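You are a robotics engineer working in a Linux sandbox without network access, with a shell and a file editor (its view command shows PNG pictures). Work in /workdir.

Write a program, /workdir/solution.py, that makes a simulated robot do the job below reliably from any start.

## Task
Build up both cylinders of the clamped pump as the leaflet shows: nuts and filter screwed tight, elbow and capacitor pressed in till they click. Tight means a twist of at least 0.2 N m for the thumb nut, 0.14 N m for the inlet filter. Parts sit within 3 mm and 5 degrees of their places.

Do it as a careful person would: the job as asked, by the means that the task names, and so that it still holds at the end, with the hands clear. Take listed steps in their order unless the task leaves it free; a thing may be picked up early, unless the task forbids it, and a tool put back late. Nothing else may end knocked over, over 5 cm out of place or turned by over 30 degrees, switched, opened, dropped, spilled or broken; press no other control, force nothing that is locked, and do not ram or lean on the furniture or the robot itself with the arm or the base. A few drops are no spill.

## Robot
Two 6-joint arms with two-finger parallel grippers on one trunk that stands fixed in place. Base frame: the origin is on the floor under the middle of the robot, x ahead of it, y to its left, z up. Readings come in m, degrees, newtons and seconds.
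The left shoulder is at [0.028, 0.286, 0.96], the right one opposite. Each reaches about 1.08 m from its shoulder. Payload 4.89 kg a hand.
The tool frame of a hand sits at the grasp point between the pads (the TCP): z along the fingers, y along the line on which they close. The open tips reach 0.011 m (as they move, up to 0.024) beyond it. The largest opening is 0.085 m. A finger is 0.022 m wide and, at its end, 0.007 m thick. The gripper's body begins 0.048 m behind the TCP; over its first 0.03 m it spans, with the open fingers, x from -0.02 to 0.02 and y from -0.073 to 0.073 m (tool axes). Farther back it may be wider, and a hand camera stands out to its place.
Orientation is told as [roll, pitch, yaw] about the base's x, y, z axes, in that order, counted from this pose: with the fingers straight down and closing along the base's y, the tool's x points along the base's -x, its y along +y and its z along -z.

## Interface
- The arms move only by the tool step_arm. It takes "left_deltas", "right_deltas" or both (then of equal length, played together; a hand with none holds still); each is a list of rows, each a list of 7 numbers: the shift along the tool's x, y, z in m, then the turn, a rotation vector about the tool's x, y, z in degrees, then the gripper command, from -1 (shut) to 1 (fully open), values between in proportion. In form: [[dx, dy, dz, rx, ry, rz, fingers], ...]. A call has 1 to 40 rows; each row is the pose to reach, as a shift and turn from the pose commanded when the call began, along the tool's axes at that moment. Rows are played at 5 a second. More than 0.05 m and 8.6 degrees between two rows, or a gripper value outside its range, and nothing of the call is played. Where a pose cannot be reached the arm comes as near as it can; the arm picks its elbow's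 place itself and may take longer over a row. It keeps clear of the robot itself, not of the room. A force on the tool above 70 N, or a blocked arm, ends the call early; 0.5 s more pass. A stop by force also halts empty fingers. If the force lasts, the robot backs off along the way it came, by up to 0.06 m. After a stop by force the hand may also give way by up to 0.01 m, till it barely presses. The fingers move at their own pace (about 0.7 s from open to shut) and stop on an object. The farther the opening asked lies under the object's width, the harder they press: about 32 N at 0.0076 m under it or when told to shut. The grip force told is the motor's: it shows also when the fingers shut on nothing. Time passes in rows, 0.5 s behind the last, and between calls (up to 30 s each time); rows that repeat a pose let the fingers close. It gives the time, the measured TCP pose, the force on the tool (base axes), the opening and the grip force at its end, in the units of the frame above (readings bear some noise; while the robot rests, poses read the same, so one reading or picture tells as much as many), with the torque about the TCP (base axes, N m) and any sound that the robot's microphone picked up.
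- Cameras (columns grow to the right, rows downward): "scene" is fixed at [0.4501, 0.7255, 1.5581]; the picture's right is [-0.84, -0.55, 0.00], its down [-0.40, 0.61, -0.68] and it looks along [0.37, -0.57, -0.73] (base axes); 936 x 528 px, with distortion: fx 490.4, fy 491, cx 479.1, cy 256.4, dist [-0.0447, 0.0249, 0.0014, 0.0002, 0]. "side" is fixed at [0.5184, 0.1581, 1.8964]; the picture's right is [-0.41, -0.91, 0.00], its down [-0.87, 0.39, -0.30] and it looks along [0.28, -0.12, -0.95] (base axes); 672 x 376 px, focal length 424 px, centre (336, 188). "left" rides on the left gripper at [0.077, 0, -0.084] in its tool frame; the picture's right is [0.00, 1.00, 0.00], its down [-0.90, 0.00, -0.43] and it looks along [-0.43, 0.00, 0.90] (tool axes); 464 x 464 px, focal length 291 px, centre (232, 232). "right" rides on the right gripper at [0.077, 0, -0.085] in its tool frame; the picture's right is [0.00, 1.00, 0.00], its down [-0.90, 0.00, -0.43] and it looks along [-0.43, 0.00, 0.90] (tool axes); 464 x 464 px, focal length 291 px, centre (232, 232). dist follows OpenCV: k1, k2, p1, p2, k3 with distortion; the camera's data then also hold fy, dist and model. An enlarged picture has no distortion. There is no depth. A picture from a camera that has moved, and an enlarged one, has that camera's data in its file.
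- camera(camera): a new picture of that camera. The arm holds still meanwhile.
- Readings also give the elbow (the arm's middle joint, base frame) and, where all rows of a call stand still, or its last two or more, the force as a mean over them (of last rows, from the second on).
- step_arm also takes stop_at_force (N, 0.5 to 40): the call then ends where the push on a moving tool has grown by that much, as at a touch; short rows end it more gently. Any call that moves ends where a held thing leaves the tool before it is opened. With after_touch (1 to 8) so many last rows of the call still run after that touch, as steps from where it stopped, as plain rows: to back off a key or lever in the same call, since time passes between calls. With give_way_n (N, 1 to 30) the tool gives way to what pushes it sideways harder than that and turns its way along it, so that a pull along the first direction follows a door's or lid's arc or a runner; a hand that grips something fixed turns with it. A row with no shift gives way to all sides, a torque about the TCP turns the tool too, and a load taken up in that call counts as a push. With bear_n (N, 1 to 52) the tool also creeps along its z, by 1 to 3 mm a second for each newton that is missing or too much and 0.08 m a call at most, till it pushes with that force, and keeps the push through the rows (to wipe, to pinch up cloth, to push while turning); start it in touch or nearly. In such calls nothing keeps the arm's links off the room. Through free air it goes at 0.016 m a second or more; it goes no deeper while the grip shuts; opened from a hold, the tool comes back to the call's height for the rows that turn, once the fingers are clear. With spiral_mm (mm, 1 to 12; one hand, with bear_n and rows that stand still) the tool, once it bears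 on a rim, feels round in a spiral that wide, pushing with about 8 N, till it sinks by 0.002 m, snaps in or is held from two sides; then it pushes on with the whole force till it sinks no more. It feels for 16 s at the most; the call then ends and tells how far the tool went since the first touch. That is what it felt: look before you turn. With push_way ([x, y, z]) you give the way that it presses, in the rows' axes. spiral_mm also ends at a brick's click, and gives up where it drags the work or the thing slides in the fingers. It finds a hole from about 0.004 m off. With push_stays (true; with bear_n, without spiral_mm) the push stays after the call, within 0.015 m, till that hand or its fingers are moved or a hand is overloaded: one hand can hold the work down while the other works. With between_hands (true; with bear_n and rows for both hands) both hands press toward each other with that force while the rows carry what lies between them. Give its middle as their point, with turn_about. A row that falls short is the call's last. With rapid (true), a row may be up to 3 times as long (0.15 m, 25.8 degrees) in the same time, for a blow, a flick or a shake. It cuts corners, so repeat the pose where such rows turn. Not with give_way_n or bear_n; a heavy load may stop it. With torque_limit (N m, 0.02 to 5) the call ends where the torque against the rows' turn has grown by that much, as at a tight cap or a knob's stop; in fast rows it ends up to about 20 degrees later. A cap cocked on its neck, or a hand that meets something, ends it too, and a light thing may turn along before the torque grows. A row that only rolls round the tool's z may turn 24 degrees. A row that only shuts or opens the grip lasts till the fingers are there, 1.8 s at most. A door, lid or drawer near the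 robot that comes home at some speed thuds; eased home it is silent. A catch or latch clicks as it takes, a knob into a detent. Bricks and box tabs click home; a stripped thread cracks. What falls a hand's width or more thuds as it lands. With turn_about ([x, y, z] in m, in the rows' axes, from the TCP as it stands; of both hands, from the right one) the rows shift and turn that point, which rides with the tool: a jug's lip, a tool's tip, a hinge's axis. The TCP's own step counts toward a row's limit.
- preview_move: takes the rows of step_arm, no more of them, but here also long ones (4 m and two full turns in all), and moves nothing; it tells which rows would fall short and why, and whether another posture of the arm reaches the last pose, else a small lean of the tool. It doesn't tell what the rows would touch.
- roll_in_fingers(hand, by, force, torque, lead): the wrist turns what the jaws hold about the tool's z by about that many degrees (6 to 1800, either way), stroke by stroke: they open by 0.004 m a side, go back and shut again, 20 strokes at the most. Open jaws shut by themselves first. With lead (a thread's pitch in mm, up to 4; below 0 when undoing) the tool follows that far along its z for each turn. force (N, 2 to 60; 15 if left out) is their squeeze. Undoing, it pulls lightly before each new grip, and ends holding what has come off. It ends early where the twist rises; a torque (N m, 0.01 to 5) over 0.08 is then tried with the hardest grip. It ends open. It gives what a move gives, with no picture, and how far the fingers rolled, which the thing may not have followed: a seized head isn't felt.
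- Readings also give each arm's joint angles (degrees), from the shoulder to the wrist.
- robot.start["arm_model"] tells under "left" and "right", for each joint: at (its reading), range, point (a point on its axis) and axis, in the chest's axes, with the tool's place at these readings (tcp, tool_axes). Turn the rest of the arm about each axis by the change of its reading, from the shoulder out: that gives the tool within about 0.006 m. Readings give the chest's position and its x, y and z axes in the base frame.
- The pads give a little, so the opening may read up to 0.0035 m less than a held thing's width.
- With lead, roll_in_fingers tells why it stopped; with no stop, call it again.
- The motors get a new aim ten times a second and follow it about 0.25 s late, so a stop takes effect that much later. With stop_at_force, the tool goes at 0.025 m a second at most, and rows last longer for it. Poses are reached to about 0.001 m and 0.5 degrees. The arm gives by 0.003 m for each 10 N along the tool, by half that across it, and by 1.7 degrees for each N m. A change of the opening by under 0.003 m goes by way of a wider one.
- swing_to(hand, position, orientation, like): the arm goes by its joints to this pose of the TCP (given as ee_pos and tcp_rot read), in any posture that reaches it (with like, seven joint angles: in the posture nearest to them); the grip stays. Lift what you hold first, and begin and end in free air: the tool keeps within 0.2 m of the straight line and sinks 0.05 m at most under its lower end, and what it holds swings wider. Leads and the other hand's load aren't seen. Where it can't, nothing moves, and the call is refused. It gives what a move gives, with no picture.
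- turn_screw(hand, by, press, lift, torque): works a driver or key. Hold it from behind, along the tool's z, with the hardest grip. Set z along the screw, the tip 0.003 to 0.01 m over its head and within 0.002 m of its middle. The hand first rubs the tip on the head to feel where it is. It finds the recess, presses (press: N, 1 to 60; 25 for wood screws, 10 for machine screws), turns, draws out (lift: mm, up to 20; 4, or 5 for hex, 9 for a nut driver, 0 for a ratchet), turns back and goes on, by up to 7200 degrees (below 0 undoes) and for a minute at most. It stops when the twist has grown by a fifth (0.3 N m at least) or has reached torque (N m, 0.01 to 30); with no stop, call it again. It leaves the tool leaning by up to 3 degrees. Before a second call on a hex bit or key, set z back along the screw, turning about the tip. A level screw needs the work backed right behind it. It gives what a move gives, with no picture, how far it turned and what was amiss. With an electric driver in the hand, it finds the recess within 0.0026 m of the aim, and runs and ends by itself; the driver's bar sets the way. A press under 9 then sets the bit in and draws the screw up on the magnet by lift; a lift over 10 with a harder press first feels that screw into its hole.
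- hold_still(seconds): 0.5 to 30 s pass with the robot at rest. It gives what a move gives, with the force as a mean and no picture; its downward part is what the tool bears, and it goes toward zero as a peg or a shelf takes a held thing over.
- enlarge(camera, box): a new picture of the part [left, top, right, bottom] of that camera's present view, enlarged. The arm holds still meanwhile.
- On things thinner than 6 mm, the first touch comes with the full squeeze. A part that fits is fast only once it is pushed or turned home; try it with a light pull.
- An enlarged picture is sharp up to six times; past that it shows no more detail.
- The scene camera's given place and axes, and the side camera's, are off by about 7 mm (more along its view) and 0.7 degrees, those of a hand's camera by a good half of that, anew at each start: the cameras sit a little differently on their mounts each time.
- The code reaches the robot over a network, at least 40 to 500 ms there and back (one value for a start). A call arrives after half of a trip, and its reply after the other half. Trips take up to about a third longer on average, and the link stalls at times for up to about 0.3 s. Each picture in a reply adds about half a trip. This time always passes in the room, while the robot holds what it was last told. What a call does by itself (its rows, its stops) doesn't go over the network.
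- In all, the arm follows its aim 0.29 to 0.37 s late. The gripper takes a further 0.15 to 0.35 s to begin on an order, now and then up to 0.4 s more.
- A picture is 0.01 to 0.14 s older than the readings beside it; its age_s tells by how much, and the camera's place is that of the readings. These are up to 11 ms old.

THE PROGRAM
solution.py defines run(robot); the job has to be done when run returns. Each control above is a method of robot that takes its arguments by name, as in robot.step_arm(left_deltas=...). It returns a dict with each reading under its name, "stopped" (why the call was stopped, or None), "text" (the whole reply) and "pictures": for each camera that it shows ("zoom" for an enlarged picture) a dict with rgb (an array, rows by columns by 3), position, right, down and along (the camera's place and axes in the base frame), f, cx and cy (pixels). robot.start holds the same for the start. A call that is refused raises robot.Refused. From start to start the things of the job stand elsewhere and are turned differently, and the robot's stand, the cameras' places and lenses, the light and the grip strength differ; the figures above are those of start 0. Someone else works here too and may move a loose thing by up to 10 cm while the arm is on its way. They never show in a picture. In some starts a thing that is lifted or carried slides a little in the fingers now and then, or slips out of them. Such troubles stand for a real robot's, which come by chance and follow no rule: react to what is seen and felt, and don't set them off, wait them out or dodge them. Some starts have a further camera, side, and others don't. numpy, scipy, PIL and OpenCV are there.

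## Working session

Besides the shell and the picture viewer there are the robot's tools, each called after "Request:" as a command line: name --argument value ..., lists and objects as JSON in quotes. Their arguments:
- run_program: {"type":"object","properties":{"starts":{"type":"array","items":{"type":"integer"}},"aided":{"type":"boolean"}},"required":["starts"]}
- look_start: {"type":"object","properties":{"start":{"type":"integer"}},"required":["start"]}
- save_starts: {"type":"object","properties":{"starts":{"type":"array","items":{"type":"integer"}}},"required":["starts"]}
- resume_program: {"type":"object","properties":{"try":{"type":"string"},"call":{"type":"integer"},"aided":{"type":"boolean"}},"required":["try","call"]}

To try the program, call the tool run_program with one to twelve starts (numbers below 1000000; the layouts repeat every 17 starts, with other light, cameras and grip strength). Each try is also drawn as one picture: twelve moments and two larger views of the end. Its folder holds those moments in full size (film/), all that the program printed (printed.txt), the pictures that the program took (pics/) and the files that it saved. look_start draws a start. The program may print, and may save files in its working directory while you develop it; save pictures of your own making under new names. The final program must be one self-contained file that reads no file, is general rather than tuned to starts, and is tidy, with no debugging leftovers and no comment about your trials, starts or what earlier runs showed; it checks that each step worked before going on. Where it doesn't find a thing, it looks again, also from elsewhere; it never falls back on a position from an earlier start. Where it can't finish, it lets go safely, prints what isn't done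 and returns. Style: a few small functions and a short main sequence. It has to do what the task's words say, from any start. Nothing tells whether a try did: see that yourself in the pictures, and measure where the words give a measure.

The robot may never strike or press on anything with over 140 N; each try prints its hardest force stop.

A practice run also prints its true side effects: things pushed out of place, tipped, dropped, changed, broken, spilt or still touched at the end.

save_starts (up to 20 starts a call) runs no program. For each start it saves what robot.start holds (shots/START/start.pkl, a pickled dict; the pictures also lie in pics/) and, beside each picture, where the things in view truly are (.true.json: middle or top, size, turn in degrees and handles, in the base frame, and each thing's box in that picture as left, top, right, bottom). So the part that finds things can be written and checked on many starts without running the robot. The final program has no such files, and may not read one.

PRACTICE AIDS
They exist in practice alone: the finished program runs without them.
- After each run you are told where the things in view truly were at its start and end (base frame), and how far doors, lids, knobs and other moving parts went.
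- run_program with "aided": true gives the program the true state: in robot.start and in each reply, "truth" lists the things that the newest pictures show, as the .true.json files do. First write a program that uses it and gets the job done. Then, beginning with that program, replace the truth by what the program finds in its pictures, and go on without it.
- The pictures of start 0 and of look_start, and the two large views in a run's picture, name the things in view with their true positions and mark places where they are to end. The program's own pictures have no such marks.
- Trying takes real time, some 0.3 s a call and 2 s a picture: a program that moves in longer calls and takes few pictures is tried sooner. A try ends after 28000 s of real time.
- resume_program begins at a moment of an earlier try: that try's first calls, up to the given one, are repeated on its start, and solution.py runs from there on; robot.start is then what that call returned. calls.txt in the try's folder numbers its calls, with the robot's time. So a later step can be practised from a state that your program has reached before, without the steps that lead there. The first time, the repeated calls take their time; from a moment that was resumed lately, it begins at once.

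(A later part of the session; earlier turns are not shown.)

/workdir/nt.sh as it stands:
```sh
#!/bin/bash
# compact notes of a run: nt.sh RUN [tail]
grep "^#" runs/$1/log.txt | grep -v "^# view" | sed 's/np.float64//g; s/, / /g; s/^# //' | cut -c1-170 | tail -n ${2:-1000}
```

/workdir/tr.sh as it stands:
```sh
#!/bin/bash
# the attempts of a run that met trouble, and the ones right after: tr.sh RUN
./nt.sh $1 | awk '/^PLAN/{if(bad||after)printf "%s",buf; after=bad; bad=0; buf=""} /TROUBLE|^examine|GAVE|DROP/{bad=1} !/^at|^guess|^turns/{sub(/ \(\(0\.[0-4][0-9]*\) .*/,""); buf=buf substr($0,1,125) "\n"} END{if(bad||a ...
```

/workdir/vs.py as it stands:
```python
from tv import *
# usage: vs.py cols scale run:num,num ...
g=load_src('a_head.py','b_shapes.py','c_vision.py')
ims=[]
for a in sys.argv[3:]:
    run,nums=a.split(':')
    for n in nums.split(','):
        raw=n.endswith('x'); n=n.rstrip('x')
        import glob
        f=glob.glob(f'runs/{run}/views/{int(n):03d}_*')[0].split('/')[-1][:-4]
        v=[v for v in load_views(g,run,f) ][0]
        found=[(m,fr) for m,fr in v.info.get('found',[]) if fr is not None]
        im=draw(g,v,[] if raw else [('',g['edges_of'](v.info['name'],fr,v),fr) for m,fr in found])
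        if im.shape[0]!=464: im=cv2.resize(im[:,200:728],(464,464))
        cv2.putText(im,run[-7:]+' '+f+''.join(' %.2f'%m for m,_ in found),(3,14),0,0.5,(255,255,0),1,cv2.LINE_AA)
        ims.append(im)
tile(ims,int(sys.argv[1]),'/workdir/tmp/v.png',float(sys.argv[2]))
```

```bash
cd /workdir && ./tr.sh 026_start6 | cut -c1-130; tail -3 runs/026_start6/log.txt | cut -c1-400; tail -5 runs/026_start6/printed.txt
```

```text
PLAN capacitor left 0.6 seat lean 8 8 [0.49 0.41 0.72] tilt 0 0 129.8
find capacitor ((0.95) [1.0 0.7 0.1] (-0.0))
near [1.0 0.83]
in hand capacitor 0.7253 [-0.1 0.7 0.2 0.3 -0.1 0.0] 
DROP capacitor 0.3988 [0.525 0.4074 0.8125] 
TROUBLE the fingers have no hold on the capacitor
done [0.06 0.06] [0.4 1.5 0.0 -0.0 0.0 0.0] 
examine capacitor 1.0897 [0.5264 0.4086 0.7199] tilt 0.0 low 0.0 
PLAN capacitor left 0.5 seat lean 7 8 [0.526 0.409 0.72] tilt 0 0 183.6
find capacitor ((0.98) [0.4 0.1 0.1] (0.0))
near [1.0 0.77]
in hand capacitor 0.7192 [-0.1 1.1 0.3 0.4 -0.1 0.0] 
in hand capacitor 0.753 [0.0 0.5 0.1 0.6 -0.0 -0.0] 
done [1.0 0.97] [-0.0 -0.0 -0.0 -0.0 -0.0 -0.0] 
PLAN sleeve left 1.3 seat lean 8 8 [0.974 0.493 0.72] tilt 0 0 263.5
find sleeve ((0.98) [-0.4 0.4 0.1] (-0.0))
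near [0.98 1.0]
in hand sleeve 0.9252 [-0.2 0.3 0.1 0.3 0.0 0.0] TRUE [0 0 0] t0
DROP sleeve 0.4411 [0.8778 0.4624 0.8606] 
TROUBLE the fingers have no hold on the sleeve
done [0.01 0.03] [0.3 -0.4 0.0 0.0 0.0 0.0] TRUE [61 43 0] t180
examine sleeve 0.4169 [0.9023 0.4932 0.7199] tilt 0.0 low 0.0 TRUE [0 0 0] t180
examine sleeve 1.077 [0.9021 0.4931 0.7199] tilt 0.0001 low 0.0 TRUE [0 0 0] t180
PLAN sleeve left 0.6 seat lean 0 0 [0.902 0.493 0.72] tilt 0 0 327.1
find sleeve ((0.94) [0.0 0.2 0.1] (-0.0))
near [0.91 0.89]
in hand sleeve 0.86 [-0.2 0.5 -0.0 0.2 -0.0 -0.0] TRUE [-1 0 0] t180
in hand sleeve 0.8078 [-0.0 0.0 -0.0 -0.0 -0.0 0.0] TRUE [-1 -1 0] t179
done [0.74 0.93] [0.1 -0.4 0.1 0.1 -0.0 -0.0] TRUE [0 0 0] t180
PLAN reed left 0.3 seat lean 0 0 [0.536 0.702 0.741] tilt 0 0 498.0
find reed ((0.99) [0.0 0.4 0.0] (-0.2))
near [1.0 1.0]
in hand reed 0.6455349 [-0.1 -0.8 -2.6 -31.2 -0.0 -0.0] TRUE [1 0 3] t1
DROP reed 0.9509 [0.6047 0.5084 0.9501] over pump
TROUBLE the fingers have no hold on the reed
done [0.03 0.0] [0.1 -0.0 0.0 0.0 -0.0 -0.0] TRUE [1 30 167] t0
examine reed 0.2917 [0.6326 0.5367 0.7199] tilt 0.0 low 0.0 TRUE [-21 -15 167] t0
examine reed 0.2956 [0.5714 0.5195 0.8452] tilt 22.7816 low 0.1225 TRUE [40 2 41] t0
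examine reed 0.9815 [0.6115 0.5221 0.8861] tilt 0.0 low 0.1662 TRUE [0 0 0] t0
PLAN reed left 0.7 seat lean 0 0 [0.905 0.252 0.741] tilt 0 0 578.6
find reed ((1.0) [-0.1 -0.2 0.0] (-0.2))
near [1.0 1.0]
in hand reed 0.5791 [-0.1 0.1 -0.0 -0.0 -0.0 -0.0] TRUE [0 0 1] t1
in hand reed 0.5304 [-0.1 0.0 0.0 0.1 0.0 0.0] TRUE [1 0 0] t1
done [0.9 0.76] [-0.0 0.0 0.0 0.0 0.0 -0.0] TRUE [0 0 1] t7
PLAN gasket left 0.4 seat lean 0 0 [0.493 0.759 0.741] tilt 0 0 730.4
find gasket ((0.96) [0.4 0.8 0.0] (0.1))
near [1.0 1.0]
in hand gasket 0.8009 [0.2 0.5 0.1 0.3 -0.1 0.0] TRUE [0 0 1] t2
DROP gasket 0.4242 [0.5339 0.6722 0.7822] 
TROUBLE the fingers have no hold on the gasket
done [0.0 0.02] [-0.2 0.0 -0.0 -0.0 -0.0 0.0] TRUE [-15 32 20] t13
examine gasket 0.9714 [0.5361 0.6692 0.7403] tilt 12.133 low 0.0114 TRUE [0 0 0] t13
PLAN gasket left 0.5 seat lean 12 0 [0.536 0.669 0.74] tilt 12 0 766.4
find gasket ((0.94) [-0.2 0.2 0.0] (-0.1))
near [1.0 1.0]
in hand gasket 0.8947 [-0.2 -0.5 0.9 -5.9 -0.0 -0.1] TRUE [0 0 0] t6
TROUBLE the left arm did not arrive (stopped in row 15 (left hand): the held thing left the tool; the commanded pose is now t
done [0.04 0.02] [-0.7 0.4 0.0 0.0 -0.0 0.1] TRUE [-55 30 19] t13
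examine gasket 0.7015 [0.5149 0.6259 0.7395] tilt 12.4318 low 0.013 TRUE [0 -1 0] t13
examine gasket 0.9017 [0.5147 0.6254 0.7398] tilt 11.7991 low 0.0128 TRUE [0 0 -1] t13
PLAN gasket left 0.6 seat lean 12 0 [0.515 0.625 0.74] tilt 12 0 828.6
find gasket ((0.8) [0.1 -0.2 -0.1] (-0.1))
near [1.0 1.0]
TROUBLE the gasket did not come up with the hand
done [0.04 0.08] [-0.2 0.1 -0.0 -0.0 0.0 1.1] TRUE [3 2 19] t13
examine gasket 0.9121 [0.5164 0.6249 0.7386] tilt 11.521 low 0.0123 TRUE [0 0 0] t13
PLAN gasket left 0.8 seat lean 12 0 [0.516 0.625 0.739] tilt 12 0 862.7
find gasket ((0.93) [-0.1 0.1 0.0] (0.0))
near [1.0 1.0]
TROUBLE the gasket did not come up with the hand
done [0.04 0.02] [0.0 -0.2 -0.0 -0.0 -0.0 -0.0] TRUE [1 6 18] t11
examine gasket 0.8858 [0.5164 0.6248 0.739] tilt 9.9163 low 0.0131 TRUE [0 0 -1] t11
PLAN gasket left 1.0 seat lean 16 15 [0.516 0.625 0.739] tilt 10 0 906.3
find gasket ((0.88) [0.1 0.3 0.0] (0.1))
near [1.0 1.0]
in hand gasket 0.7899 [-0.3 0.2 -0.1 -0.4 0.0 -0.1] TRUE [0 1 0] t12
not arrived [-0.0014 -0.0011 0.0051 -0.4418 -0.7678 -0.4201]
in hand gasket 0.8733 [-0.1 0.0 -0.1 -0.6 0.1 -0.0] TRUE [0 0 0] t2
done [0.98 0.78] [0.8 0.3 0.1 -0.0 0.0 0.1] TRUE [1 0 0] t0
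PLAN gasket left 1.2 seat lean 15 15 [0.964 0.212 0.741] tilt 0 0 961.8
find gasket ((0.96) [0.2 -0.5 0.0] (-0.2))
near [1.0 1.0]
in hand gasket 0.6068 [0.4 -0.2 1.1 -0.2 -0.1 0.0] TRUE [0 0 1] t4
DROP gasket 0.8076 [0.7668 0.3591 0.9474] 
TROUBLE the fingers have no hold on the gasket
done [0.02 0.0] [0.3 0.2 0.0 0.0 -0.0 0.1] TRUE [106 -17 9] t14
examine gasket 0.2116 [0.7516 0.401 0.7199] tilt 0.0 low 0.0 TRUE [91 -35 9] t14
examine gasket 0.9815 [0.8428 0.3657 0.7292] tilt 14.5175 low 0.0002 TRUE [0 0 0] t14
PLAN gasket left 4.7 seat lean 22 23 [0.843 0.366 0.729] tilt 15 0 1028.7
find gasket ((0.97) [0.0 0.1 -0.0] (0.0))
near [1.0 1.0]
in hand gasket 0.7161 [0.2 -0.9 0.3 -0.5 -0.0 0.3] TRUE [-1 0 0] t15
in hand gasket 0.8825 [-0.1 0.1 -0.0 -0.2 -0.0 0.4] TRUE [0 0 -1] t1
done [0.96 0.95] [0.7 0.8 0.2 0.0 0.0 0.0] TRUE [1 0 0] t0
PLAN inlet head left 0.8 seat lean 0 0 [0.278 0.733 0.72] tilt 0 0 1095.9
find inlet head ((1.0) [0.5 0.0 -0.1] (-0.2))
near [1.0 1.0 1.0 1.0]
in hand inlet head 0.9181 [-0.2 0.3 -0.0 -0.0 -0.1 -0.0] TRUE [0 0 0] t0
DROP inlet head 0.6954 [0.5053 0.5764 0.8628] 
TROUBLE the fingers have no hold on the inlet head
done [0.01 0.0 0.0 0.0] [-0.3 -0.2 -0.0 0.0 0.0 0.1] TRUE [-36 26 13] t12
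examine inlet head 0.7579 [0.5006 0.58 0.7553] tilt 168.2788 low 0.0046 TRUE [-1 -1 3] t12
examine inlet head 0.8398 [0.5005 0.5801 0.7555] tilt 168.4869 low 0.005 TRUE [0 -1 3] t12
PLAN inlet head left 18.6 STOP lean 34 45 [0.501 0.58 0.755] tilt 168 90 1165.4
find inlet head ((0.81) [0.3 0.3 -0.0] (-0.0))
near [1.0 0.88]
in hand inlet head 0.8333 [0.3 -0.2 -0.1 0.3 -0.0 0.1] TRUE [-1 -1 3] t12
in hand inlet head 0.6522 [-0.0 0.1 0.2 0.2 -0.0 0.1] TRUE [4 -2 0] t90
done [1.0 0.97] [-0.4 -0.0 0.7 -0.0 -0.8 -0.0] TRUE [3 -2 0] t90
PLAN inlet head left 6.0 seat lean 45 45 [0.223 0.671 0.763] tilt 90 0 1214.5
find inlet head
TROUBLE the inlet head is not where it was
done [0.44 0.05 0.05 0.5] [-0.3 -0.1 0.4 0.0 -1.0 -0.0] TRUE [3 -2 0] t90
examine inlet head 0.9663 [0.2036 0.6827 0.7629] tilt 89.9999 low -0.0 TRUE [0 0 0] t90
PLAN inlet head left 5.9 seat lean 45 45 [0.204 0.683 0.763] tilt 90 0 1236.9
find inlet head ((0.7) [-0.4 0.2 -0.1] (0.0))
near [0.67 1.0 0.6 0.84]
in hand inlet head 0.432 [-0.2 0.2 -0.2 -0.2 -0.0 0.0] TRUE [1 0 0] t90
TROUBLE the left arm did not arrive (stopped in row 8 (left hand): the held thing left the tool; the commanded pose is now th
done [0.02 0.03 0.05 0.06] [0.2 0.9 0.0 -0.0 0.0 0.2] TRUE [-128 52 9] t11
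examine inlet head 0.3578 [0.6116 0.5033 0.7629] tilt 89.9999 low -0.0 TRUE [-129 64 -21] t11
examine inlet head 0.4916 [0.611 0.51 0.7629] tilt 90.0 low -0.0 TRUE [-128 57 -21] t11
examine inlet head 0.4713 [0.6508 0.4333 0.8186] tilt 87.7184 low 0.0552 TRUE [-168 115 -77] t11
examine inlet head 0.8811 [0.4899 0.5568 0.751] tilt 168.8924 low 0.0006 TRUE [0 0 4] t11
PLAN inlet head left 18.5 STOP lean 43 38 [0.49 0.557 0.751] tilt 169 90 1367.5
find inlet head ((0.89) [0.2 0.1 0.0] (0.1))
near [1.0 1.0]
in hand inlet head 0.7063 [-0.2 0.1 -0.0 -0.2 -0.0 0.0] TRUE [0 -1 4] t11
in hand inlet head 0.6767 [-0.0 -0.1 0.2 -0.2 -0.0 0.0] TRUE [4 -1 -1] t91
done [1.0 0.99] [0.4 0.1 0.5 0.0 -0.0 0.0] TRUE [3 -1 0] t90
PLAN inlet head left 5.7 seat lean 45 45 [0.386 0.805 0.763] tilt 90 0 1421.3
find inlet head (np.float32(0.64) [-0.1 0.5 -0.0] (-0.0)) (np.float32(0.35) [24.0 -9.1 -0.0] (0.0))
near [0.6899999976158142]
in hand inlet head 0.78333336 [-0.2 -0.1 -0.2 -0.3 -0.0 -0.0] TRUE [4 -2 1] t90
in hand inlet head 0.78333336 [0.1 -0.3 -0.3 -0.6 0.1 0.0] TRUE [0 0 -4] t180
TROUBLE once the inlet head did not go down
in hand inlet head 0.76666665 [0.1 0.0 0.0 -0.1 0.0 0.0] TRUE [0 0 -4] t180
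in hand inlet head 0.73333335 [0.1 0.0 -0.0 0.0 0.0 0.0] TRUE [0 0 -4] t179
TROUBLE the inlet head did not go down
done [0.41 0.0 0.12 0.81] [2.9 -0.4 -0.0 -0.2 0.0 0.1] TRUE [1 1 -5] t173
examine inlet head 0.8684 [0.2427 0.8246 0.7454] tilt 172.8809 low 0.0001 TRUE [0 1 -1] t173
PLAN inlet head left 19.2 STOP lean 45 45 [0.243 0.825 0.745] tilt 173 90 1522.3
find inlet head (np.float32(0.54) [-0.1 2.8 -0.0] (-1.0)) (np.float32(0.12) [-2.2 -65.8 0.0] (-0.2))
near [0.9700000286102295]
in hand inlet head 0.66101694 [0.0 0.5 0.5 0.6 0.1 -0.0] TRUE [0 -2 0] t173
in hand inlet head 0.7966102 [-0.1 -0.0 -0.1 0.1 -0.1 0.0] TRUE [0 1 2] t90
done [0.75] [0.3 -0.1 0.0 -0.1 0.2 -0.0] TRUE [1 0 0] t90
PLAN inlet head left 5.6 seat lean 45 45 [0.197 0.79 0.763] tilt 90 0 1565.8
not arrived [-0.0779 0.0016 -0.0768 0.0294 0.0999 -0.0709]
not arrived [-0.0778 0.0016 -0.0768 0.0294 0.1999 -0.071]
TROUBLE the left arm did not arrive (None)
done [0.0] [0.0 0.0 -0.0 -0.0 0.0 0.0] TRUE [1 0 0] t90
examine inlet head 1.0155 [0.1974 0.7898 0.7629] tilt 89.9999 low -0.0 TRUE [1 0 0] t90
GAVE UP the inlet head did not go on
END 11 1593.7 73.2
[756] step_arm {'left_deltas': '14 rows, last [-0.0383, -0.3182, -0.154, 12.2829, 16.8626, 68.4674, 0.5059]'}
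    clock: 1593.7 | ee_pos: [0.4794, 0.6193, 1.0996] | tcp_rot: [0.1, -0.1, 0.1] | wrist_force: [-0.9, 0.0, -0.4] | torque: [0.02, 0.01, 0.02] | finger_gap: 0.0642 | grasp_force: 0.1 | joint angles: [-42.2, -6.2, 0.0, 102.2, 96.2, 90.0, -42.1] | left joints allow a turn about the tool's z of: [130.0, -210.0]
# END 11 1593.7 73.2
trying again: the fingers have no hold on the inlet head
trying again: the inlet head is not where it was
trying again: the left arm did not arrive (stopped in row 8 (left hand): the held thing left the tool; the commanded pose is now the measured one)
trying again: the inlet head did not go down
trying again: the left arm did not arrive (None)
```

```bash
cd /workdir && ./tr.sh 026_start7 | cut -c1-120 | grep -v "^near\|^in hand.*\[-\?0\.. -\?0\.. -\?0\.. -\?0\.. -\?0\.. -\?0\..\]"
```

```text
PLAN capacitor left 1.2 seat lean 15 15 [0.972 0.123 0.72] tilt 0 0 122.2
not arrived [0.0026 -0.0045 0.0017 -0.1 -0.0001 0.1]
find capacitor ((0.98) [0.2 -0.8 0.0] (-0.0))
in hand capacitor 0.6429 [0.2 1.2 0.4 0.5 0.1 -0.0] 
DROP capacitor 0.319 [0.9093 0.1311 0.8846] 
TROUBLE the fingers have no hold on the capacitor
done [0.02 0.02] [-0.7 -0.1 -0.0 0.0 -0.0 -0.0] 
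examine capacitor 0.2532 [0.842 0.1236 0.7352] tilt 90.0 low -0.0 
examine capacitor 0.6254 [0.9128 0.1254 0.7352] tilt 89.9997 low 0.0 
examine capacitor 0.3933 [0.8799 0.1569 0.8733] tilt 0.0 low 0.1531 
examine capacitor 0.4169 [0.7251 0.15 0.8083] tilt 0.0 low 0.0881 
examine capacitor 0.7113 [0.9127 0.1254 0.7349] tilt 90.0 low -0.0002 
PLAN capacitor right 10.4 seat lean 41 60 [0.913 0.125 0.735] tilt 90 0 171.1
not arrived [-0.0009 -0.0018 -0.0052 -0.1173 -0.2319 0.0867]
find capacitor
TROUBLE the capacitor is not where it was
done [0.75 0.4] [0.3 -0.0 1.5 -0.0 -0.1 -0.0] 
PLAN capacitor right 10.2 seat lean 40 52 [0.913 0.125 0.735] tilt 90 0 360.9
find capacitor ((0.84) [0.1 0.3 0.1] (0.0))
TROUBLE the fingers have no hold on the capacitor
done [0.79 1.0] [0.5 0.1 0.0 -0.1 0.3 0.0] 
PLAN capacitor right 10.5 seat lean 40 53 [0.913 0.126 0.735] tilt 90 0 393.3
find capacitor
TROUBLE the capacitor is not where it was
done [0.6 0.4] [2.1 0.0 1.3 -0.1 -1.3 0.0] 
PLAN capacitor right 11.7 seat lean 37 68 [0.913 0.126 0.735] tilt 90 0 417.5
find capacitor
TROUBLE the capacitor is not where it was
done [0.56 0.36] [1.9 0.0 1.4 -0.1 -1.3 0.0] 
PLAN capacitor right 12.5 seat lean 33 60 [0.913 0.126 0.735] tilt 90 0 437.1
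find capacitor ((0.88) [0.4 0.6 0.1] (0.0))
in hand capacitor 0.6975 [0.1 1.4 -2.0 2.9 -0.1 0.0] 
done [0.82 0.73] [-0.2 -1.3 -0.1 0.1 0.0 0.0] 
PLAN sleeve left 1.3 seat lean 0 0 [0.901 0.155 0.72] tilt 0 0 566.0
find sleeve ((0.99) [-1.8 2.9 0.1] (0.0))
DROP sleeve 0.5684 [0.8409 0.117 0.9705] over pump
TROUBLE the fingers have no hold on the sleeve
done [0.08 0.08] [-0.8 1.2 -0.0 -0.0 -0.0 0.0] 
examine sleeve 0.3673 [0.7978 0.1045 0.7452] tilt 90.0 low -0.0 
examine sleeve 0.3887 [0.7885 0.1308 0.7783] tilt 90.0 low 0.0331 
examine sleeve 0.3802 [0.7517 0.1554 0.8481] tilt 90.0 low 0.1029 
examine sleeve 1.0731 [0.938 0.2155 0.7202] tilt 0.0 low 0.0 
PLAN sleeve left 0.8 seat lean 0 0 [0.938 0.216 0.72] tilt 0 0 679.5
find sleeve ((1.0) [-0.1 -0.1 0.1] (0.0))
done [0.62 0.87] [-0.1 0.8 -0.1 -0.0 -0.0 0.0] TRUE [1 0 0] t180
PLAN keeper left 0.6 seat lean 0 0 [0.883 0.392 0.741] tilt 0 0 880.0
find keeper ((0.83) [0.5 -0.9 0.0] (0.5))
DROP keeper 0.5583 [0.8352 0.3023 0.921] 
TROUBLE the fingers have no hold on the keeper
done [0.0 0.0] [0.2 -0.0 0.0 -0.0 0.0 0.0] TRUE [18 32 -1] t0
examine keeper 0.7853 [0.8367 0.2995 0.7202] tilt 0.0 low -0.0 TRUE [0 -1 -1] t0
PLAN keeper left 3.2 seat lean 22 23 [0.86 -0.144 0.741] tilt 0 0 964.5
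find keeper ((0.84) [1.5 -0.1 0.0] (0.6))
done [0.79 1.0] [-1.0 0.2 0.0 -0.0 -0.0 -0.1] TRUE [0 1 0] t0
PLAN keeper left 9.7 seat lean 23 23 [0.837 0.3 0.72] tilt 0 0 1018.9
find keeper ((0.76) [-0.0 -0.5 0.0] (1.0))
TROUBLE the hand met something on its way to the keeper
done [0.74 1.0] [0.2 -0.3 0.0 0.0 -0.0 -0.1] TRUE [0 0 -1] t0
PLAN keeper left 11.0 seat lean 30 30 [0.837 0.299 0.72] tilt 0 0 1034.1
find keeper ((0.73) [0.1 0.1 0.0] (-0.2))
done [0.75 1.0] [-0.8 0.1 0.0 0.0 0.0 -0.3] TRUE [0 -1 0] t0
PLAN elbow left 0.8 seat lean 7 8 [0.63 0.077 0.72] tilt 0 0 2185.4
find elbow ((0.89) [1.2 -0.4 0.1] (-1.3))
DROP elbow 0.3097 [0.6691 0.0763 0.8555] 
TROUBLE the fingers have no hold on the elbow
done [0.25 0.0] [-1.2 0.0 -0.0 0.0 -0.0 -0.0] 
examine elbow 0.7547 [0.6734 0.0637 0.728] tilt 90.0 low 0.0 
examine elbow 0.7474 [0.6734 0.0635 0.728] tilt 90.0 low -0.0 
PLAN elbow left 6.5 seat lean 45 45 [0.673 0.064 0.728] tilt 90 0 2260.2
find elbow ((0.65) [-0.2 -0.1 0.0] (0.0))
TROUBLE the fingers have no hold on the elbow
done [0.74 0.84] [0.1 1.1 -0.6 -0.9 0.0 -0.0] 
PLAN elbow left 7.0 seat lean 60 30 [0.673 0.064 0.728] tilt 90 0 2295.7
find elbow ((0.78) [-0.9 0.4 0.0] (-0.0))
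TROUBLE the fingers have no hold on the elbow
done [0.87 0.88] [0.0 1.7 -0.5 -0.9 0.0 0.0] 
PLAN elbow left 7.1 seat lean 45 45 [0.672 0.064 0.728] tilt 90 0 2316.0
find elbow ((0.82) [-0.6 0.7 0.1] (0.0))
TROUBLE the fingers have no hold on the elbow
done [0.78 0.7] [0.1 0.6 0.2 -1.1 0.0 -0.0] 
PLAN elbow left 7.8 seat lean 30 60 [0.672 0.065 0.728] tilt 90 0 2340.3
find elbow ((0.89) [-0.9 1.0 0.1] (0.0))
TROUBLE the fingers have no hold on the elbow
done [0.78 0.89] [0.1 1.0 -0.0 -0.9 0.0 0.0] 
PLAN elbow left 8.4 seat lean 30 60 [0.671 0.066 0.728] tilt 90 0 2365.3
not arrived [-0.0045 0.0004 -0.004 0.0078 -0.1003 0.1862]
find elbow ((0.82) [-0.1 -0.9 0.0] (0.0))
TROUBLE the fingers have no hold on the elbow
done [0.86 0.79] [0.0 0.5 0.0 -2.1 -0.0 0.0] 
PLAN elbow left 6.6 seat lean 52 38 [0.671 0.065 0.728] tilt 90 0 2391.2
find elbow ((0.75) [-1.3 1.7 0.0] (-0.0))
TROUBLE the fingers have no hold on the elbow
done [0.81 0.79] [0.0 1.7 -0.0 -1.0 0.0 -0.0] 
PLAN elbow left 9.5 seat lean 45 45 [0.669 0.067 0.728] tilt 90 0 2416.8
find elbow ((0.73) [-1.4 1.2 0.0] (-0.0))
TROUBLE the fingers have no hold on the elbow
done [0.71 0.79] [0.1 0.3 -0.8 -0.8 0.0 -0.0] 
GAVE UP the elbow did not go on
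PLAN filter left 0.2 seat lean 0 0 [0.951 0.243 0.72] tilt 0 0 2443.7
find filter
TROUBLE the filter is not where it was
done [0.0 0.0] [0.0 0.0 0.0 0.0 -0.0 0.0] 
examine filter 0.1951 [0.9799 0.3001 0.7202] tilt 0.0 low 0.0 
examine filter 0.6987 [0.9917 0.2987 0.7672] tilt 179.9999 low 0.0 
PLAN filter left 19.5 STOP lean 38 52 [0.992 0.299 0.767] tilt 180 90 2511.4
find filter
done [0.71 0.65] [-1.8 0.0 -0.6 0.0 -0.0 -0.0] 
PLAN pipe right 3.0 seat lean 30 30 [0.962 0.043 0.72] tilt 0 0 1213.2
find pipe ((0.85) [1.2 0.1 -0.0] (-0.0))
DROP pipe 0.3028 [0.9145 0.0605 0.9057] 
TROUBLE the fingers have no hold on the pipe
done [0.0] [0.0 0.0 0.0 0.0 0.0 -0.0] TRUE [45 -34 -13] t94
examine pipe 0.7025 [0.9229 0.0586 0.7282] tilt 93.9997 low 0.0 TRUE [1 0 0] t94
examine pipe 0.8083 [0.923 0.0585 0.7297] tilt 94.0001 low 0.0015 TRUE [1 0 -1] t94
PLAN pipe right 17.3 seat lean 23 90 [0.923 0.059 0.73] tilt 94 0 2854.5
find pipe ((0.77) [-0.5 0.0 0.2] (-0.0))
in hand pipe 0.6476 [0.4 -1.1 -0.2 -0.2 0.0 0.1] TRUE [1 1 -1] t94
done [0.67] [-1.0 -2.3 -0.2 -0.0 0.0 0.1] TRUE [0 -1 0] t0
END 20 2748.9 2944.6
```

```bash
cd /workdir && ./tr.sh 026_start11 | cut -c1-120 | grep -v "^near\|^in hand.*\[-\?0\.. -\?0\.. -\?0\.. -\?0\.. -\?0\.. -\?0\..\]" | sed 's/np.float32//g'
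```

```text
PLAN capacitor right 0.5 seat lean 8 8 [0.576 -0.206 0.72] tilt 0 0 136.2
find capacitor ((0.98) [0.1 0.8 0.0] (-0.0))
DROP capacitor 0.9548 [0.6573 -0.1136 0.8832] over pump
TROUBLE the fingers have no hold on the capacitor
done [0.08 0.31] [-0.1 -0.3 0.0 0.0 -0.0 0.0] 
examine capacitor 0.3796 [0.6611 -0.085 0.7353] tilt 14.8116 low 0.0119 
examine capacitor 0.4078 [0.6745 -0.1006 0.8058] tilt 0.0 low 0.0858 
examine capacitor 0.3301 [0.6755 -0.1031 0.8135] tilt 2.7444 low 0.0929 
examine capacitor 0.4004 [0.6755 -0.0974 0.72] tilt 0.0 low -0.0 
examine capacitor 0.2506 [0.6955 -0.0781 0.735] tilt 90.0 low 0.0 
examine capacitor 0.6736 [0.5571 -0.0388 0.7341] tilt 88.6439 low -0.0008 
PLAN capacitor right 5.6 seat lean 44 45 [0.557 -0.039 0.734] tilt 89 0 282.4
find capacitor ((0.68) [-0.1 0.0 0.0] (0.0))
done [0.87 0.78] [-0.1 0.0 -0.0 0.1 -0.0 -0.0] 
PLAN sleeve left 1.0 seat lean 0 0 [0.708 0.23 0.72] tilt 0 0 105.8
find sleeve ((1.0) [0.8 0.7 -0.0] (-0.0))
DROP sleeve 0.5153 [0.722 0.1171 0.7907] 
TROUBLE the fingers have no hold on the sleeve
done [0.03 0.02] [0.3 0.0 0.0 -0.0 0.0 0.0] TRUE [-5 39 0] t0
examine sleeve 0.9221 [0.722 0.1167 0.72] tilt 0.0001 low 0.0 TRUE [0 0 0] t0
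PLAN sleeve left 0.5 seat lean 0 0 [0.722 0.117 0.72] tilt 0 0 388.7
find sleeve ((1.0) [-0.4 0.1 -0.0] (0.0))
done [0.69 0.89] [-0.1 -0.9 -0.1 -0.1 -0.0 -0.0] TRUE [-1 0 0] t0
PLAN plate right 0.4 seat lean 0 0 [0.628 -0.293 0.72] tilt 0 0 489.9
find plate ((0.94) [-0.6 0.6 0.1] (-0.1))
DROP plate 0.4473 [0.6715 -0.1881 0.9524] over pump
TROUBLE the fingers have no hold on the plate
done [0.01 0.0 0.09] [0.9 -0.4 0.0 -0.0 0.0 0.2] TRUE [-110 -93 1] t0
examine plate 0.3042 [0.6974 -0.1105 0.763] tilt 90.0001 low 0.0 TRUE [-131 -138 -33] t0
examine plate 0.4772 [0.7134 -0.1 0.7893] tilt 89.9997 low 0.0263 TRUE [-128 -148 -59] t0
examine plate 0.4154 [0.7445 -0.1188 0.763] tilt 90.0001 low -0.0 TRUE [-168 -120 -33] t0
examine plate 0.4417 [0.7356 -0.0984 0.8265] tilt 90.0 low 0.0635 TRUE [-150 -150 -96] t0
examine plate 0.5519 [0.7138 -0.105 0.834] tilt 90.0 low 0.0711 TRUE [-147 -143 -104] t0
examine plate 0.4245 [0.6969 -0.1083 0.9047] tilt 90.0001 low 0.1418 TRUE [-111 -140 -175] t0
examine plate 1.0788 [0.5761 -0.2484 0.72] tilt 0.0001 low -0.0 TRUE [0 0 1] t0
PLAN plate right 0.4 seat lean 0 0 [0.576 -0.248 0.72] tilt 0 0 656.7
find plate ((0.94) [-0.3 0.1 0.2] (0.0))
done [0.94 0.72 1.0] [0.4 -0.1 0.1 -0.0 -0.0 -0.0] TRUE [0 0 1] t0
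PLAN keeper right 0.4 seat lean 0 0 [0.82 -0.364 0.741] tilt 0 0 838.8
find keeper ((0.81) [0.8 -0.5 -0.0] (-0.5))
DROP keeper 0.9296 [0.7484 -0.0731 0.9263] over pump
TROUBLE the fingers have no hold on the keeper
done [0.0 0.0] [0.0 0.0 0.0 0.0 0.0 0.0] TRUE [97 -14 0] t180
examine keeper 0.2029 [0.7391 -0.0483 0.727] tilt 90.0 low 0.0 TRUE [97 3 -4] t180
examine keeper 0.8646 [0.8364 -0.0482 0.72] tilt 0.0 low 0.0 TRUE [0 -1 0] t180
PLAN keeper left 0.6 seat lean 0 0 [0.833 0.147 0.741] tilt 0 0 800.5
find keeper ((0.83) [-0.7 -0.1 0.0] (1.0))
done [0.77 1.0] [0.8 0.4 0.0 -0.0 0.0 0.1] TRUE [0 -1 1] t0
PLAN keeper right 3.0 seat lean 15 15 [0.836 -0.048 0.72] tilt 0 0 910.9
find keeper ((0.93) [-0.5 0.2 0.0] (1.1))
DROP keeper 0.3627 [0.8085 -0.0865 0.9057] over pump
TROUBLE the fingers have no hold on the keeper
done [0.35 0.0] [2.3 0.0 0.0 0.0 0.0 -0.0] TRUE [48 2 0] t0
examine keeper 0.7386 [0.8456 -0.0959 0.72] tilt 0.0 low 0.0 TRUE [-1 0 0] t0
examine keeper 0.9415 [0.8457 -0.0963 0.72] tilt 0.0 low 0.0 TRUE [-1 0 0] t0
PLAN keeper right 8.6 seat lean 8 8 [0.846 -0.096 0.72] tilt 0 0 1021.5
find keeper ((0.75) [-0.3 0.3 -0.0] (0.3))
done [0.75 1.0] [0.7 0.1 0.0 -0.0 0.0 0.5] TRUE [0 0 1] t0
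PLAN outlet head right 1.0 seat lean 0 0 [0.687 -0.55 0.72] tilt 0 0 1115.5
find outlet head ((0.63) [0.4 0.7 -0.1] (-0.1))
DROP outlet head 0.8971 [0.733 -0.2226 0.9567] 
TROUBLE the fingers have no hold on the outlet head
done [0.03 0.05 0.04 0.1] [0.7 -0.2 -0.0 -0.0 0.0 -0.3] TRUE [113 -64 0] t0
examine outlet head 0.3414 [0.7365 -0.2108 0.7657] tilt 86.964 low 0.0026 TRUE [113 -50 -33] t0
examine outlet head 0.9809 [0.849 -0.248 0.72] tilt 0.0001 low -0.0 TRUE [0 0 0] t0
PLAN outlet head right 3.6 seat lean 8 8 [0.849 -0.248 0.72] tilt 0 0 1295.6
find outlet head ((0.79) [-0.1 0.3 0.0] (0.1))
done [0.34 0.61 1.0 0.63] [-0.6 -0.9 -0.1 -0.1 -0.0 0.5] TRUE [1 0 0] t0
PLAN nut right 0.4 seat lean 0 0 [0.594 0.027 0.72] tilt 0 0 1373.8
find nut ((0.94) [0.8 -0.2 0.1] (-0.0))
TROUBLE the right arm did not arrive (stopped in row 10 (right hand): the held thing left the tool; the commanded pose i
done [0.0 0.0] [0.0 0.0 0.0 0.0 0.0 0.0] TRUE [-55 39 0] t180
examine nut 0.3677 [0.6463 0.0127 0.72] tilt 0.0 low -0.0 TRUE [-77 44 0] t180
examine nut 0.8501 [0.5695 0.0573 0.7306] tilt 180.0 low -0.001 TRUE [0 0 1] t180
PLAN nut right 0.5 seat lean 0 0 [0.887 -0.094 0.72] tilt 0 0 1428.9
find nut ((0.89) [-1.8 -0.5 0.1] (0.0))
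done [1.0 1.0] [-0.6 -0.2 0.1 0.0 -0.1 0.0] TRUE [0 0 0] t0
PLAN nut right 0.6 seat lean 0 0 [0.72 -0.284 0.72] tilt 0 0 1653.2
find nut
TROUBLE the nut is not where it was
done [0.0 0.0] [0.0 0.0 0.0 0.0 -0.0 0.0] TRUE [-122 -84 0] t0
examine nut 0.8658 [0.7422 -0.259 0.7317] tilt 179.9999 low 0.0 TRUE [-144 -109 0] t0
PLAN nut right 0.6 seat lean 0 0 [0.597 -0.369 0.72] tilt 0 0 1669.6
find nut ((0.98) [0.1 1.0 0.1] (-0.0))
done [1.0 1.0] [-0.2 -0.1 0.1 0.0 -0.0 0.0] TRUE [0 0 0] t0
PLAN nut right 19.2 STOP lean 45 45 [0.569 0.057 0.731] tilt 180 90 1915.4
find nut
done [0.43] [-0.4 -0.0 -0.2 -0.0 -0.4 -0.0] TRUE [1 2 1] t90
examine nut 0.8664 [0.6791 -0.363 0.7324] tilt 89.9999 low -0.0 TRUE [0 0 1] t90
PLAN nut right 9.1 STOP lean 45 45 [0.679 -0.363 0.732] tilt 90 0 1965.4
find nut ((0.91) [0.7 0.1 0.1] (-0.0))
done [1.0 1.0] [-0.8 -1.0 0.1 -0.0 -0.0 0.0] TRUE [-1 0 0] t0
PLAN nut right 19.3 STOP lean 45 45 [0.742 -0.259 0.732] tilt 180 90 2317.4
find nut
TROUBLE the nut is not where it was
done [0.37 0.38] [-0.5 0.3 0.0 0.0 0.0 0.0] TRUE [32 93 190] t0
examine nut 0.887 [0.7415 -0.2592 0.7317] tilt 179.9999 low 0.0 TRUE [33 93 190] t0
PLAN nut right 19.3 STOP lean 45 45 [0.741 -0.259 0.732] tilt 180 90 2338.2
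find nut
done [0.64] [0.1 -0.0 0.6 0.0 0.4 -0.0] TRUE [69 184 184] t0
PLAN elbow right 1.0 seat lean 7 8 [0.596 -0.053 0.72] tilt 0 0 2686.0
find elbow ((0.87) [0.8 0.0 0.0] (0.1))
in hand elbow 0.7021 [0.3 -0.5 0.1 -1.2 0.1 -0.0] 
DROP elbow 0.7867 [0.7074 -0.1521 0.9746] over pump
TROUBLE the fingers have no hold on the elbow
done [0.19 0.01] [0.7 0.5 0.0 -0.0 0.0 -0.2] 
examine elbow 0.2295 [0.6976 -0.1894 0.72] tilt 0.0 low -0.0 
examine elbow 0.2728 [0.6974 -0.1037 0.7343] tilt 0.0 low 0.0144 
examine elbow 0.2761 [0.6981 -0.1157 0.7415] tilt 0.0001 low 0.0215 
examine elbow 0.3784 [0.7464 -0.2167 0.7795] tilt 0.0001 low 0.0595 
examine elbow 0.276 [0.7698 -0.1328 0.72] tilt 0.0 low 0.0 
examine elbow 0.2494 [0.6607 -0.2151 0.72] tilt 0.0 low 0.0 
examine elbow 0.2121 [0.7418 -0.1741 0.72] tilt 0.0 low 0.0 
examine elbow 0.2313 [0.7622 -0.1671 0.807] tilt 0.0 low 0.087 
examine elbow 0.4068 [0.8822 0.0422 0.7507] tilt 180.0 low -0.0 
examine elbow 0.2609 [0.7111 -0.187 0.72] tilt 0.0 low -0.0 
examine elbow 0.3142 [0.7138 -0.1502 0.72] tilt 0.0001 low -0.0 
examine elbow 0.2417 [0.7827 -0.2032 0.7507] tilt 148.5128 low 0.001 
examine elbow 0.2631 [0.687 -0.0776 0.72] tilt 0.0 low 0.0 
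examine elbow 0.224 [0.774 -0.1637 0.7278] tilt 90.0 low 0.0 
examine elbow 0.2707 [0.7136 -0.0852 0.72] tilt 0.0001 low -0.0 
examine elbow 0.414 [0.7471 -0.2162 0.7591] tilt 24.5439 low 0.0373 
examine elbow 0.7728 [0.9008 0.0312 0.7288] tilt 89.9999 low 0.001 
PLAN elbow left 15.6 STOP lean 30 60 [0.901 0.031 0.729] tilt 90 0 1222.6
find elbow ((0.9) [-0.5 1.1 0.0] (-0.0))
TROUBLE the fingers have no hold on the elbow
done [0.93 0.71] [0.0 -2.2 0.1 -0.0 0.1 0.0] 
PLAN elbow left 16.4 STOP lean 22 68 [0.9 0.032 0.729] tilt 90 0 3319.3
find elbow ((0.65) [1.3 1.3 -0.0] (0.0))
TROUBLE the hand met something on its way to the elbow
done [0.89 0.45] [0.0 0.5 0.6 -0.4 -0.0 0.0] 
PLAN elbow left 17.7 STOP lean 37 52 [0.902 0.034 0.729] tilt 90 0 3334.8
find elbow ((0.7) [0.4 0.7 0.0] (0.0))
TROUBLE the fingers have no hold on the elbow
done [0.88 0.86] [-0.0 -2.2 -0.4 3.3 0.1 0.0] 
PLAN elbow left 18.0 STOP lean 8 8 [0.902 0.034 0.729] tilt 90 90 3354.7
find elbow ((0.71) [1.8 1.2 0.0] (-0.0))
TROUBLE the fingers have no hold on the elbow
done [0.63 0.75] [-0.0 0.9 0.3 -1.4 -0.0 0.0] 
PLAN elbow left 15.7 STOP lean 52 38 [0.904 0.036 0.729] tilt 90 0 3376.6
find elbow ((0.9) [-0.3 -2.1 0.0] (-0.0))
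TROUBLE the fingers have no hold on the elbow
done [0.83 0.96] [-0.0 0.8 -0.1 -0.9 -0.0 -0.1] 
PLAN elbow left 16.4 STOP lean 45 45 [0.904 0.034 0.729] tilt 90 0 3401.0
find elbow ((0.83) [0.5 -1.3 0.1] (-0.0))
TROUBLE the fingers have no hold on the elbow
done [0.5 0.56] [0.0 -1.6 -1.9 1.6 0.0 -0.0] 
PLAN elbow left 16.6 STOP lean 45 45 [0.904 0.032 0.729] tilt 90 0 3423.4
find elbow ((0.8) [0.9 0.4 -0.0] (-0.0))
TROUBLE the fingers have no hold on the elbow
done [0.74 0.82] [0.0 0.5 -1.1 -0.8 0.0 -0.1] 
GAVE UP the elbow did not go on
PLAN filter left 0.4 seat lean 0 0 [0.845 0.367 0.72] tilt 0 0 3447.5
find filter ((0.95) [-0.1 -0.2 0.0] (-0.0))
DROP filter 0.3864 [0.8093 0.2376 0.8091] 
TROUBLE the fingers have no hold on the filter
done [0.0 0.01] [-0.2 0.1 -0.0 -0.0 -0.0 0.0] 
examine filter 0.9141 [0.8095 0.2376 0.7326] tilt 0.0002 low 0.0127 
PLAN filter left 0.3 seat lean 0 0 [0.809 0.238 0.733] tilt 0 0 3489.5
find filter ((0.97) [0.2 0.3 -0.0] (-0.0))
done [1.0 0.63] [-0.9 -0.5 0.0 -0.1 -0.1 -0.0] 
PLAN pipe right 4.3 seat lean 21 21 [1.048 -0.258 0.72] tilt 0 0 3296.6
find pipe ((0.81) [0.3 0.1 0.1] (0.1))
in hand pipe 0.7638 [1.0 0.2 0.1 0.0 -2.1 0.2] TRUE [0 0 0] t0
DROP pipe 0.5597 [0.8887 -0.1807 0.9089] 
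TROUBLE the fingers have no hold on the pipe
done [0.0] [0.0 0.0 0.0 0.0 0.0 0.0] TRUE [71 -21 -13] t94
examine pipe 0.6611 [0.9046 -0.1831 0.7303] tilt 94.0 low 0.0023 TRUE [0 -1 -2] t94
examine pipe 0.7708 [0.9049 -0.1834 0.7293] tilt 94.0 low 0.0013 TRUE [0 0 -1] t94
PLAN pipe right 16.1 seat lean 8 90 [0.905 -0.183 0.729] tilt 94 0 3740.8
find pipe ((0.79) [0.1 -0.2 -0.1] (-0.0))
in hand pipe 0.3568 [2.5 -0.7 -0.1 0.1 -4.0 0.6] TRUE [1 6 0] t95
TROUBLE the pipe lies askew in the fingers
done [0.49] [0.2 -0.8 -1.6 0.5 0.0 -0.0] TRUE [6 -1 -1] t94
PLAN pipe right 13.0 seat lean 4 90 [0.84 -0.584 0.73] tilt 94 0 3847.8
find pipe ((0.72) [5.6 -0.8 -0.1] (0.0))
in hand pipe 0.6856 [2.3 0.3 0.2 -0.0 -4.0 0.2] TRUE [1 0 1] t4
done [0.76] [-2.4 0.3 0.0 0.0 -0.0 0.3] TRUE [-1 0 0] t0
END 20 3636.2 3930.0
```

```bash
cd /workdir && for s in 7 11; do grep -B2 "TROUBLE the fingers have no hold on the \(elbow\|capacitor\)" runs/026_start$s/log.txt | grep -o "ee_pos[^|]*| tcp_rot[^|]*\|finger_gap[^|]*| grasp_force[^|]*" | paste - - ; done; ls runs/026_start7/views | grep -E "elbow|capac" | tr '\n' ' '; echo; ls runs/026_start11/views | grep -E "(spot|near)_elbow|keeper" | tr '\n' ' '; echo; ls runs/026_start6/views | grep -E "head|reed|sleeve" | tr '\n' ' '
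```

```text
ee_pos: [0.8704, 0.1332, 0.9082] | tcp_rot: [-0.1, -14.5, -18.4] 	finger_gap: 0.0003 | grasp_force: 24.0 
ee_pos: [0.916, 0.074, 0.7729] | tcp_rot: [19.4, 35.9, -67.2] 	finger_gap: 0.0 | grasp_force: 19.9 
ee_pos: [0.6962, 0.073, 0.976] | tcp_rot: [-0.4, -5.5, 40.9] 	finger_gap: 0.0 | grasp_force: 24.6 
ee_pos: [0.6528, 0.0325, 0.7466] | tcp_rot: [0.3, 44.7, -111.8] 	finger_gap: 0.0281 | grasp_force: 30.2 
ee_pos: [0.6501, 0.0319, 0.7426] | tcp_rot: [0.0, 60.1, -113.5] 	finger_gap: 0.0281 | grasp_force: 30.1 
ee_pos: [0.6494, 0.0341, 0.7466] | tcp_rot: [0.4, -45.0, 64.0] 	finger_gap: 0.0281 | grasp_force: 30.0 
ee_pos: [0.6497, 0.0386, 0.748] | tcp_rot: [-0.1, 29.9, -115.7] 	finger_gap: 0.0278 | grasp_force: 29.5 
ee_pos: [0.6479, 0.0391, 0.7482] | tcp_rot: [-0.1, -29.9, 61.3] 	finger_gap: 0.028 | grasp_force: 29.5 
ee_pos: [0.6443, 0.0376, 0.7447] | tcp_rot: [0.1, 52.6, -119.3] 	finger_gap: 0.0282 | grasp_force: 29.9 
ee_pos: [0.6433, 0.0385, 0.7463] | tcp_rot: [-0.1, 45.0, -120.6] 	finger_gap: 0.0279 | grasp_force: 30.1 
ee_pos: [0.6688, -0.1005, 0.8827] | tcp_rot: [0.1, -7.0, -0.2] 	finger_gap: 0.0002 | grasp_force: 15.0 
ee_pos: [0.7201, -0.1645, 0.9741] | tcp_rot: [1.7, -4.3, 68.7] 	finger_gap: 0.0001 | grasp_force: 16.9 
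ee_pos: [0.868, 0.0443, 0.7501] | tcp_rot: [1.3, -30.7, -27.8] 	finger_gap: 0.0279 | grasp_force: 22.0 
ee_pos: [0.8692, 0.0488, 0.7505] | tcp_rot: [0.1, -37.6, -35.2] 	finger_gap: 0.0284 | grasp_force: 21.6 
ee_pos: [0.882, 0.0392, 0.7473] | tcp_rot: [0.0, -7.4, -29.8] 	finger_gap: 0.0281 | grasp_force: 22.1 
ee_pos: [0.8659, 0.0466, 0.7482] | tcp_rot: [0.2, 52.5, 151.0] 	finger_gap: 0.0281 | grasp_force: 21.8 
ee_pos: [0.8701, 0.049, 0.7462] | tcp_rot: [-0.2, 45.1, 142.1] 	finger_gap: 0.0279 | grasp_force: 21.7 
ee_pos: [0.87, 0.0468, 0.7464] | tcp_rot: [0.0, -45.2, -33.2] 	finger_gap: 0.0281 | grasp_force: 21.9 
021_spot_capacitor.pkl 022_near_capacitor.pkl 023_hand_capacitor.pkl 025_done_capacitor.pkl 026_examine_capacitor.pkl 027_examine_capacitor.pkl 028_track_capacitor.pkl 029_examine_capacitor.pkl 030_examine_capacitor.pkl 031_track_capacitor.pkl 032_examine_capacitor.pkl 033_examine_capacitor.pkl 034_examine_capacitor.pkl 035_examine_capacitor.pkl 036_track_capacitor.pkl 037_examine_capacitor.pkl 038_examine_capacitor.pkl 039_spot_capacitor.pkl 041_done_capacitor.pkl 042_spot_capacitor.pkl 043_near_capacitor.pkl 045_done_capacitor.pkl 046_spot_capacitor.pkl 048_done_capacitor.pkl 049_spot_capacitor.pkl 051_done_capacitor.pkl 052_spot_capacitor.pkl 053_near_capacitor.pkl 054_hand_capacitor.pkl 055_hand_capacitor.pkl 056_done_capacitor.pkl 163_spot_elbow.pkl 164_near_elbow.pkl 165_hand_elbow.pkl 167_done_elbow.pkl 168_examine_elbow.pkl 169_examine_elbow.pkl 170_track_elbow.pkl 171_examine_elbow.pkl 172_examine_elbow.pkl 173_spot_elbow.pkl 174_near_elbow.pkl 176_done_elbow.pkl 177_spot_elbow.pkl 178_near_elbow.pkl 180_done_elbow.pkl 181_spot_elbow.pkl 182_near_elbow.pkl 184_done_elbow.pkl 185_spot_elbow.pkl 186_near_elbow.pkl 188_done_elbow.pkl 189_spot_elbow.pkl 190_near_elbow.pkl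 192_done_elbow.pkl 193_spot_elbow.pkl 194_near_elbow.pkl 196_done_elbow.pkl 197_spot_elbow.pkl 198_near_elbow.pkl 200_done_elbow.pkl 
106_spot_keeper.pkl 107_near_keeper.pkl 108_hand_keeper.pkl 110_done_keeper.pkl 111_examine_keeper.pkl 112_examine_keeper.pkl 113_track_keeper.pkl 114_examine_keeper.pkl 115_examine_keeper.pkl 116_spot_keeper.pkl 117_near_keeper.pkl 118_hand_keeper.pkl 119_hand_keeper.pkl 120_done_keeper.pkl 121_spot_keeper.pkl 122_near_keeper.pkl 123_hand_keeper.pkl 125_done_keeper.pkl 126_examine_keeper.pkl 127_examine_keeper.pkl 128_track_keeper.pkl 129_examine_keeper.pkl 130_examine_keeper.pkl 131_spot_keeper.pkl 132_near_keeper.pkl 133_hand_keeper.pkl 134_hand_keeper.pkl 135_done_keeper.pkl 229_spot_elbow.pkl 230_near_elbow.pkl 279_spot_elbow.pkl 280_near_elbow.pkl 283_spot_elbow.pkl 284_near_elbow.pkl 287_spot_elbow.pkl 288_near_elbow.pkl 291_spot_elbow.pkl 292_near_elbow.pkl 295_spot_elbow.pkl 296_near_elbow.pkl 299_spot_elbow.pkl 300_near_elbow.pkl 303_spot_elbow.pkl 304_near_elbow.pkl 
033_spot_sleeve.pkl 034_near_sleeve.pkl 035_hand_sleeve.pkl 036_hand_sleeve.pkl 037_done_sleeve.pkl 038_spot_sleeve.pkl 039_near_sleeve.pkl 040_hand_sleeve.pkl 042_done_sleeve.pkl 043_examine_sleeve.pkl 044_examine_sleeve.pkl 045_track_sleeve.pkl 046_examine_sleeve.pkl 047_examine_sleeve.pkl 048_spot_sleeve.pkl 049_near_sleeve.pkl 050_hand_sleeve.pkl 051_hand_sleeve.pkl 052_done_sleeve.pkl 063_spot_reed.pkl 064_near_reed.pkl 065_hand_reed.pkl 067_done_reed.pkl 068_examine_reed.pkl 069_examine_reed.pkl 070_track_reed.pkl 071_track_reed.pkl 072_examine_reed.pkl 073_examine_reed.pkl 074_examine_reed.pkl 075_examine_reed.pkl 076_spot_reed.pkl 077_near_reed.pkl 078_hand_reed.pkl 079_hand_reed.pkl 080_done_reed.pkl 081_spot_reed.pkl 082_near_reed.pkl 083_hand_reed.pkl 084_hand_reed.pkl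 085_done_reed.pkl 145_spot_inlet_head.pkl 146_near_inlet_head.pkl 147_hand_inlet_head.pkl 149_done_inlet_head.pkl 150_examine_inlet_head.pkl 151_examine_inlet_head.pkl 152_track_inlet_head.pkl 153_examine_inlet_head.pkl 154_examine_inlet_head.pkl 155_spot_inlet_head.pkl 156_near_inlet_head.pkl 157_hand_inlet_head.pkl 158_hand_inlet_head.pkl 159_done_inlet_head.pkl 160_spot_inlet_head.pkl 162_done_inlet_head.pkl 163_examine_inlet_head.pkl 164_examine_inlet_head.pkl 165_spot_inlet_head.pkl 166_near_inlet_head.pkl 167_hand_inlet_head.pkl 169_done_inlet_head.pkl 170_examine_inlet_head.pkl 171_examine_inlet_head.pkl 172_track_inlet_head.pkl 173_examine_inlet_head.pkl 174_examine_inlet_head.pkl 175_track_inlet_head.pkl 176_examine_inlet_head.pkl 177_examine_inlet_head.pkl 178_track_inlet_head.pkl 179_examine_inlet_head.pkl 180_examine_inlet_head.pkl 181_spot_inlet_head.pkl 182_near_inlet_head.pkl 183_hand_inlet_head.pkl 184_hand_inlet_head.pkl 185_done_inlet_head.pkl 186_spot_inlet_head.pkl 187_near_inlet_head.pkl 188_hand_inlet_head.pkl 189_hand_inlet_head.pkl 190_blocked_inlet_head.pkl 191_hand_inlet_head.pkl 192_hand_inlet_head.pkl 193_blocked_inlet_head.pkl 195_done_inlet_head.pkl 196_examine_inlet_head.pkl 197_examine_inlet_head.pkl 198_spot_inlet_head.pkl 199_near_inlet_head.pkl 200_hand_inlet_head.pkl 201_hand_inlet_head.pkl 202_done_inlet_head.pkl 204_done_inlet_head.pkl 205_examine_inlet_head.pkl 206_examine_inlet_head.pkl 
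```

```bash
cd /workdir && python vs.py 4 1 026_start7:39,42,46,49 026_start6:153,154,196,197,160,186,65,38,48 026_start11:106,121,115
```

```text
(no output)
```

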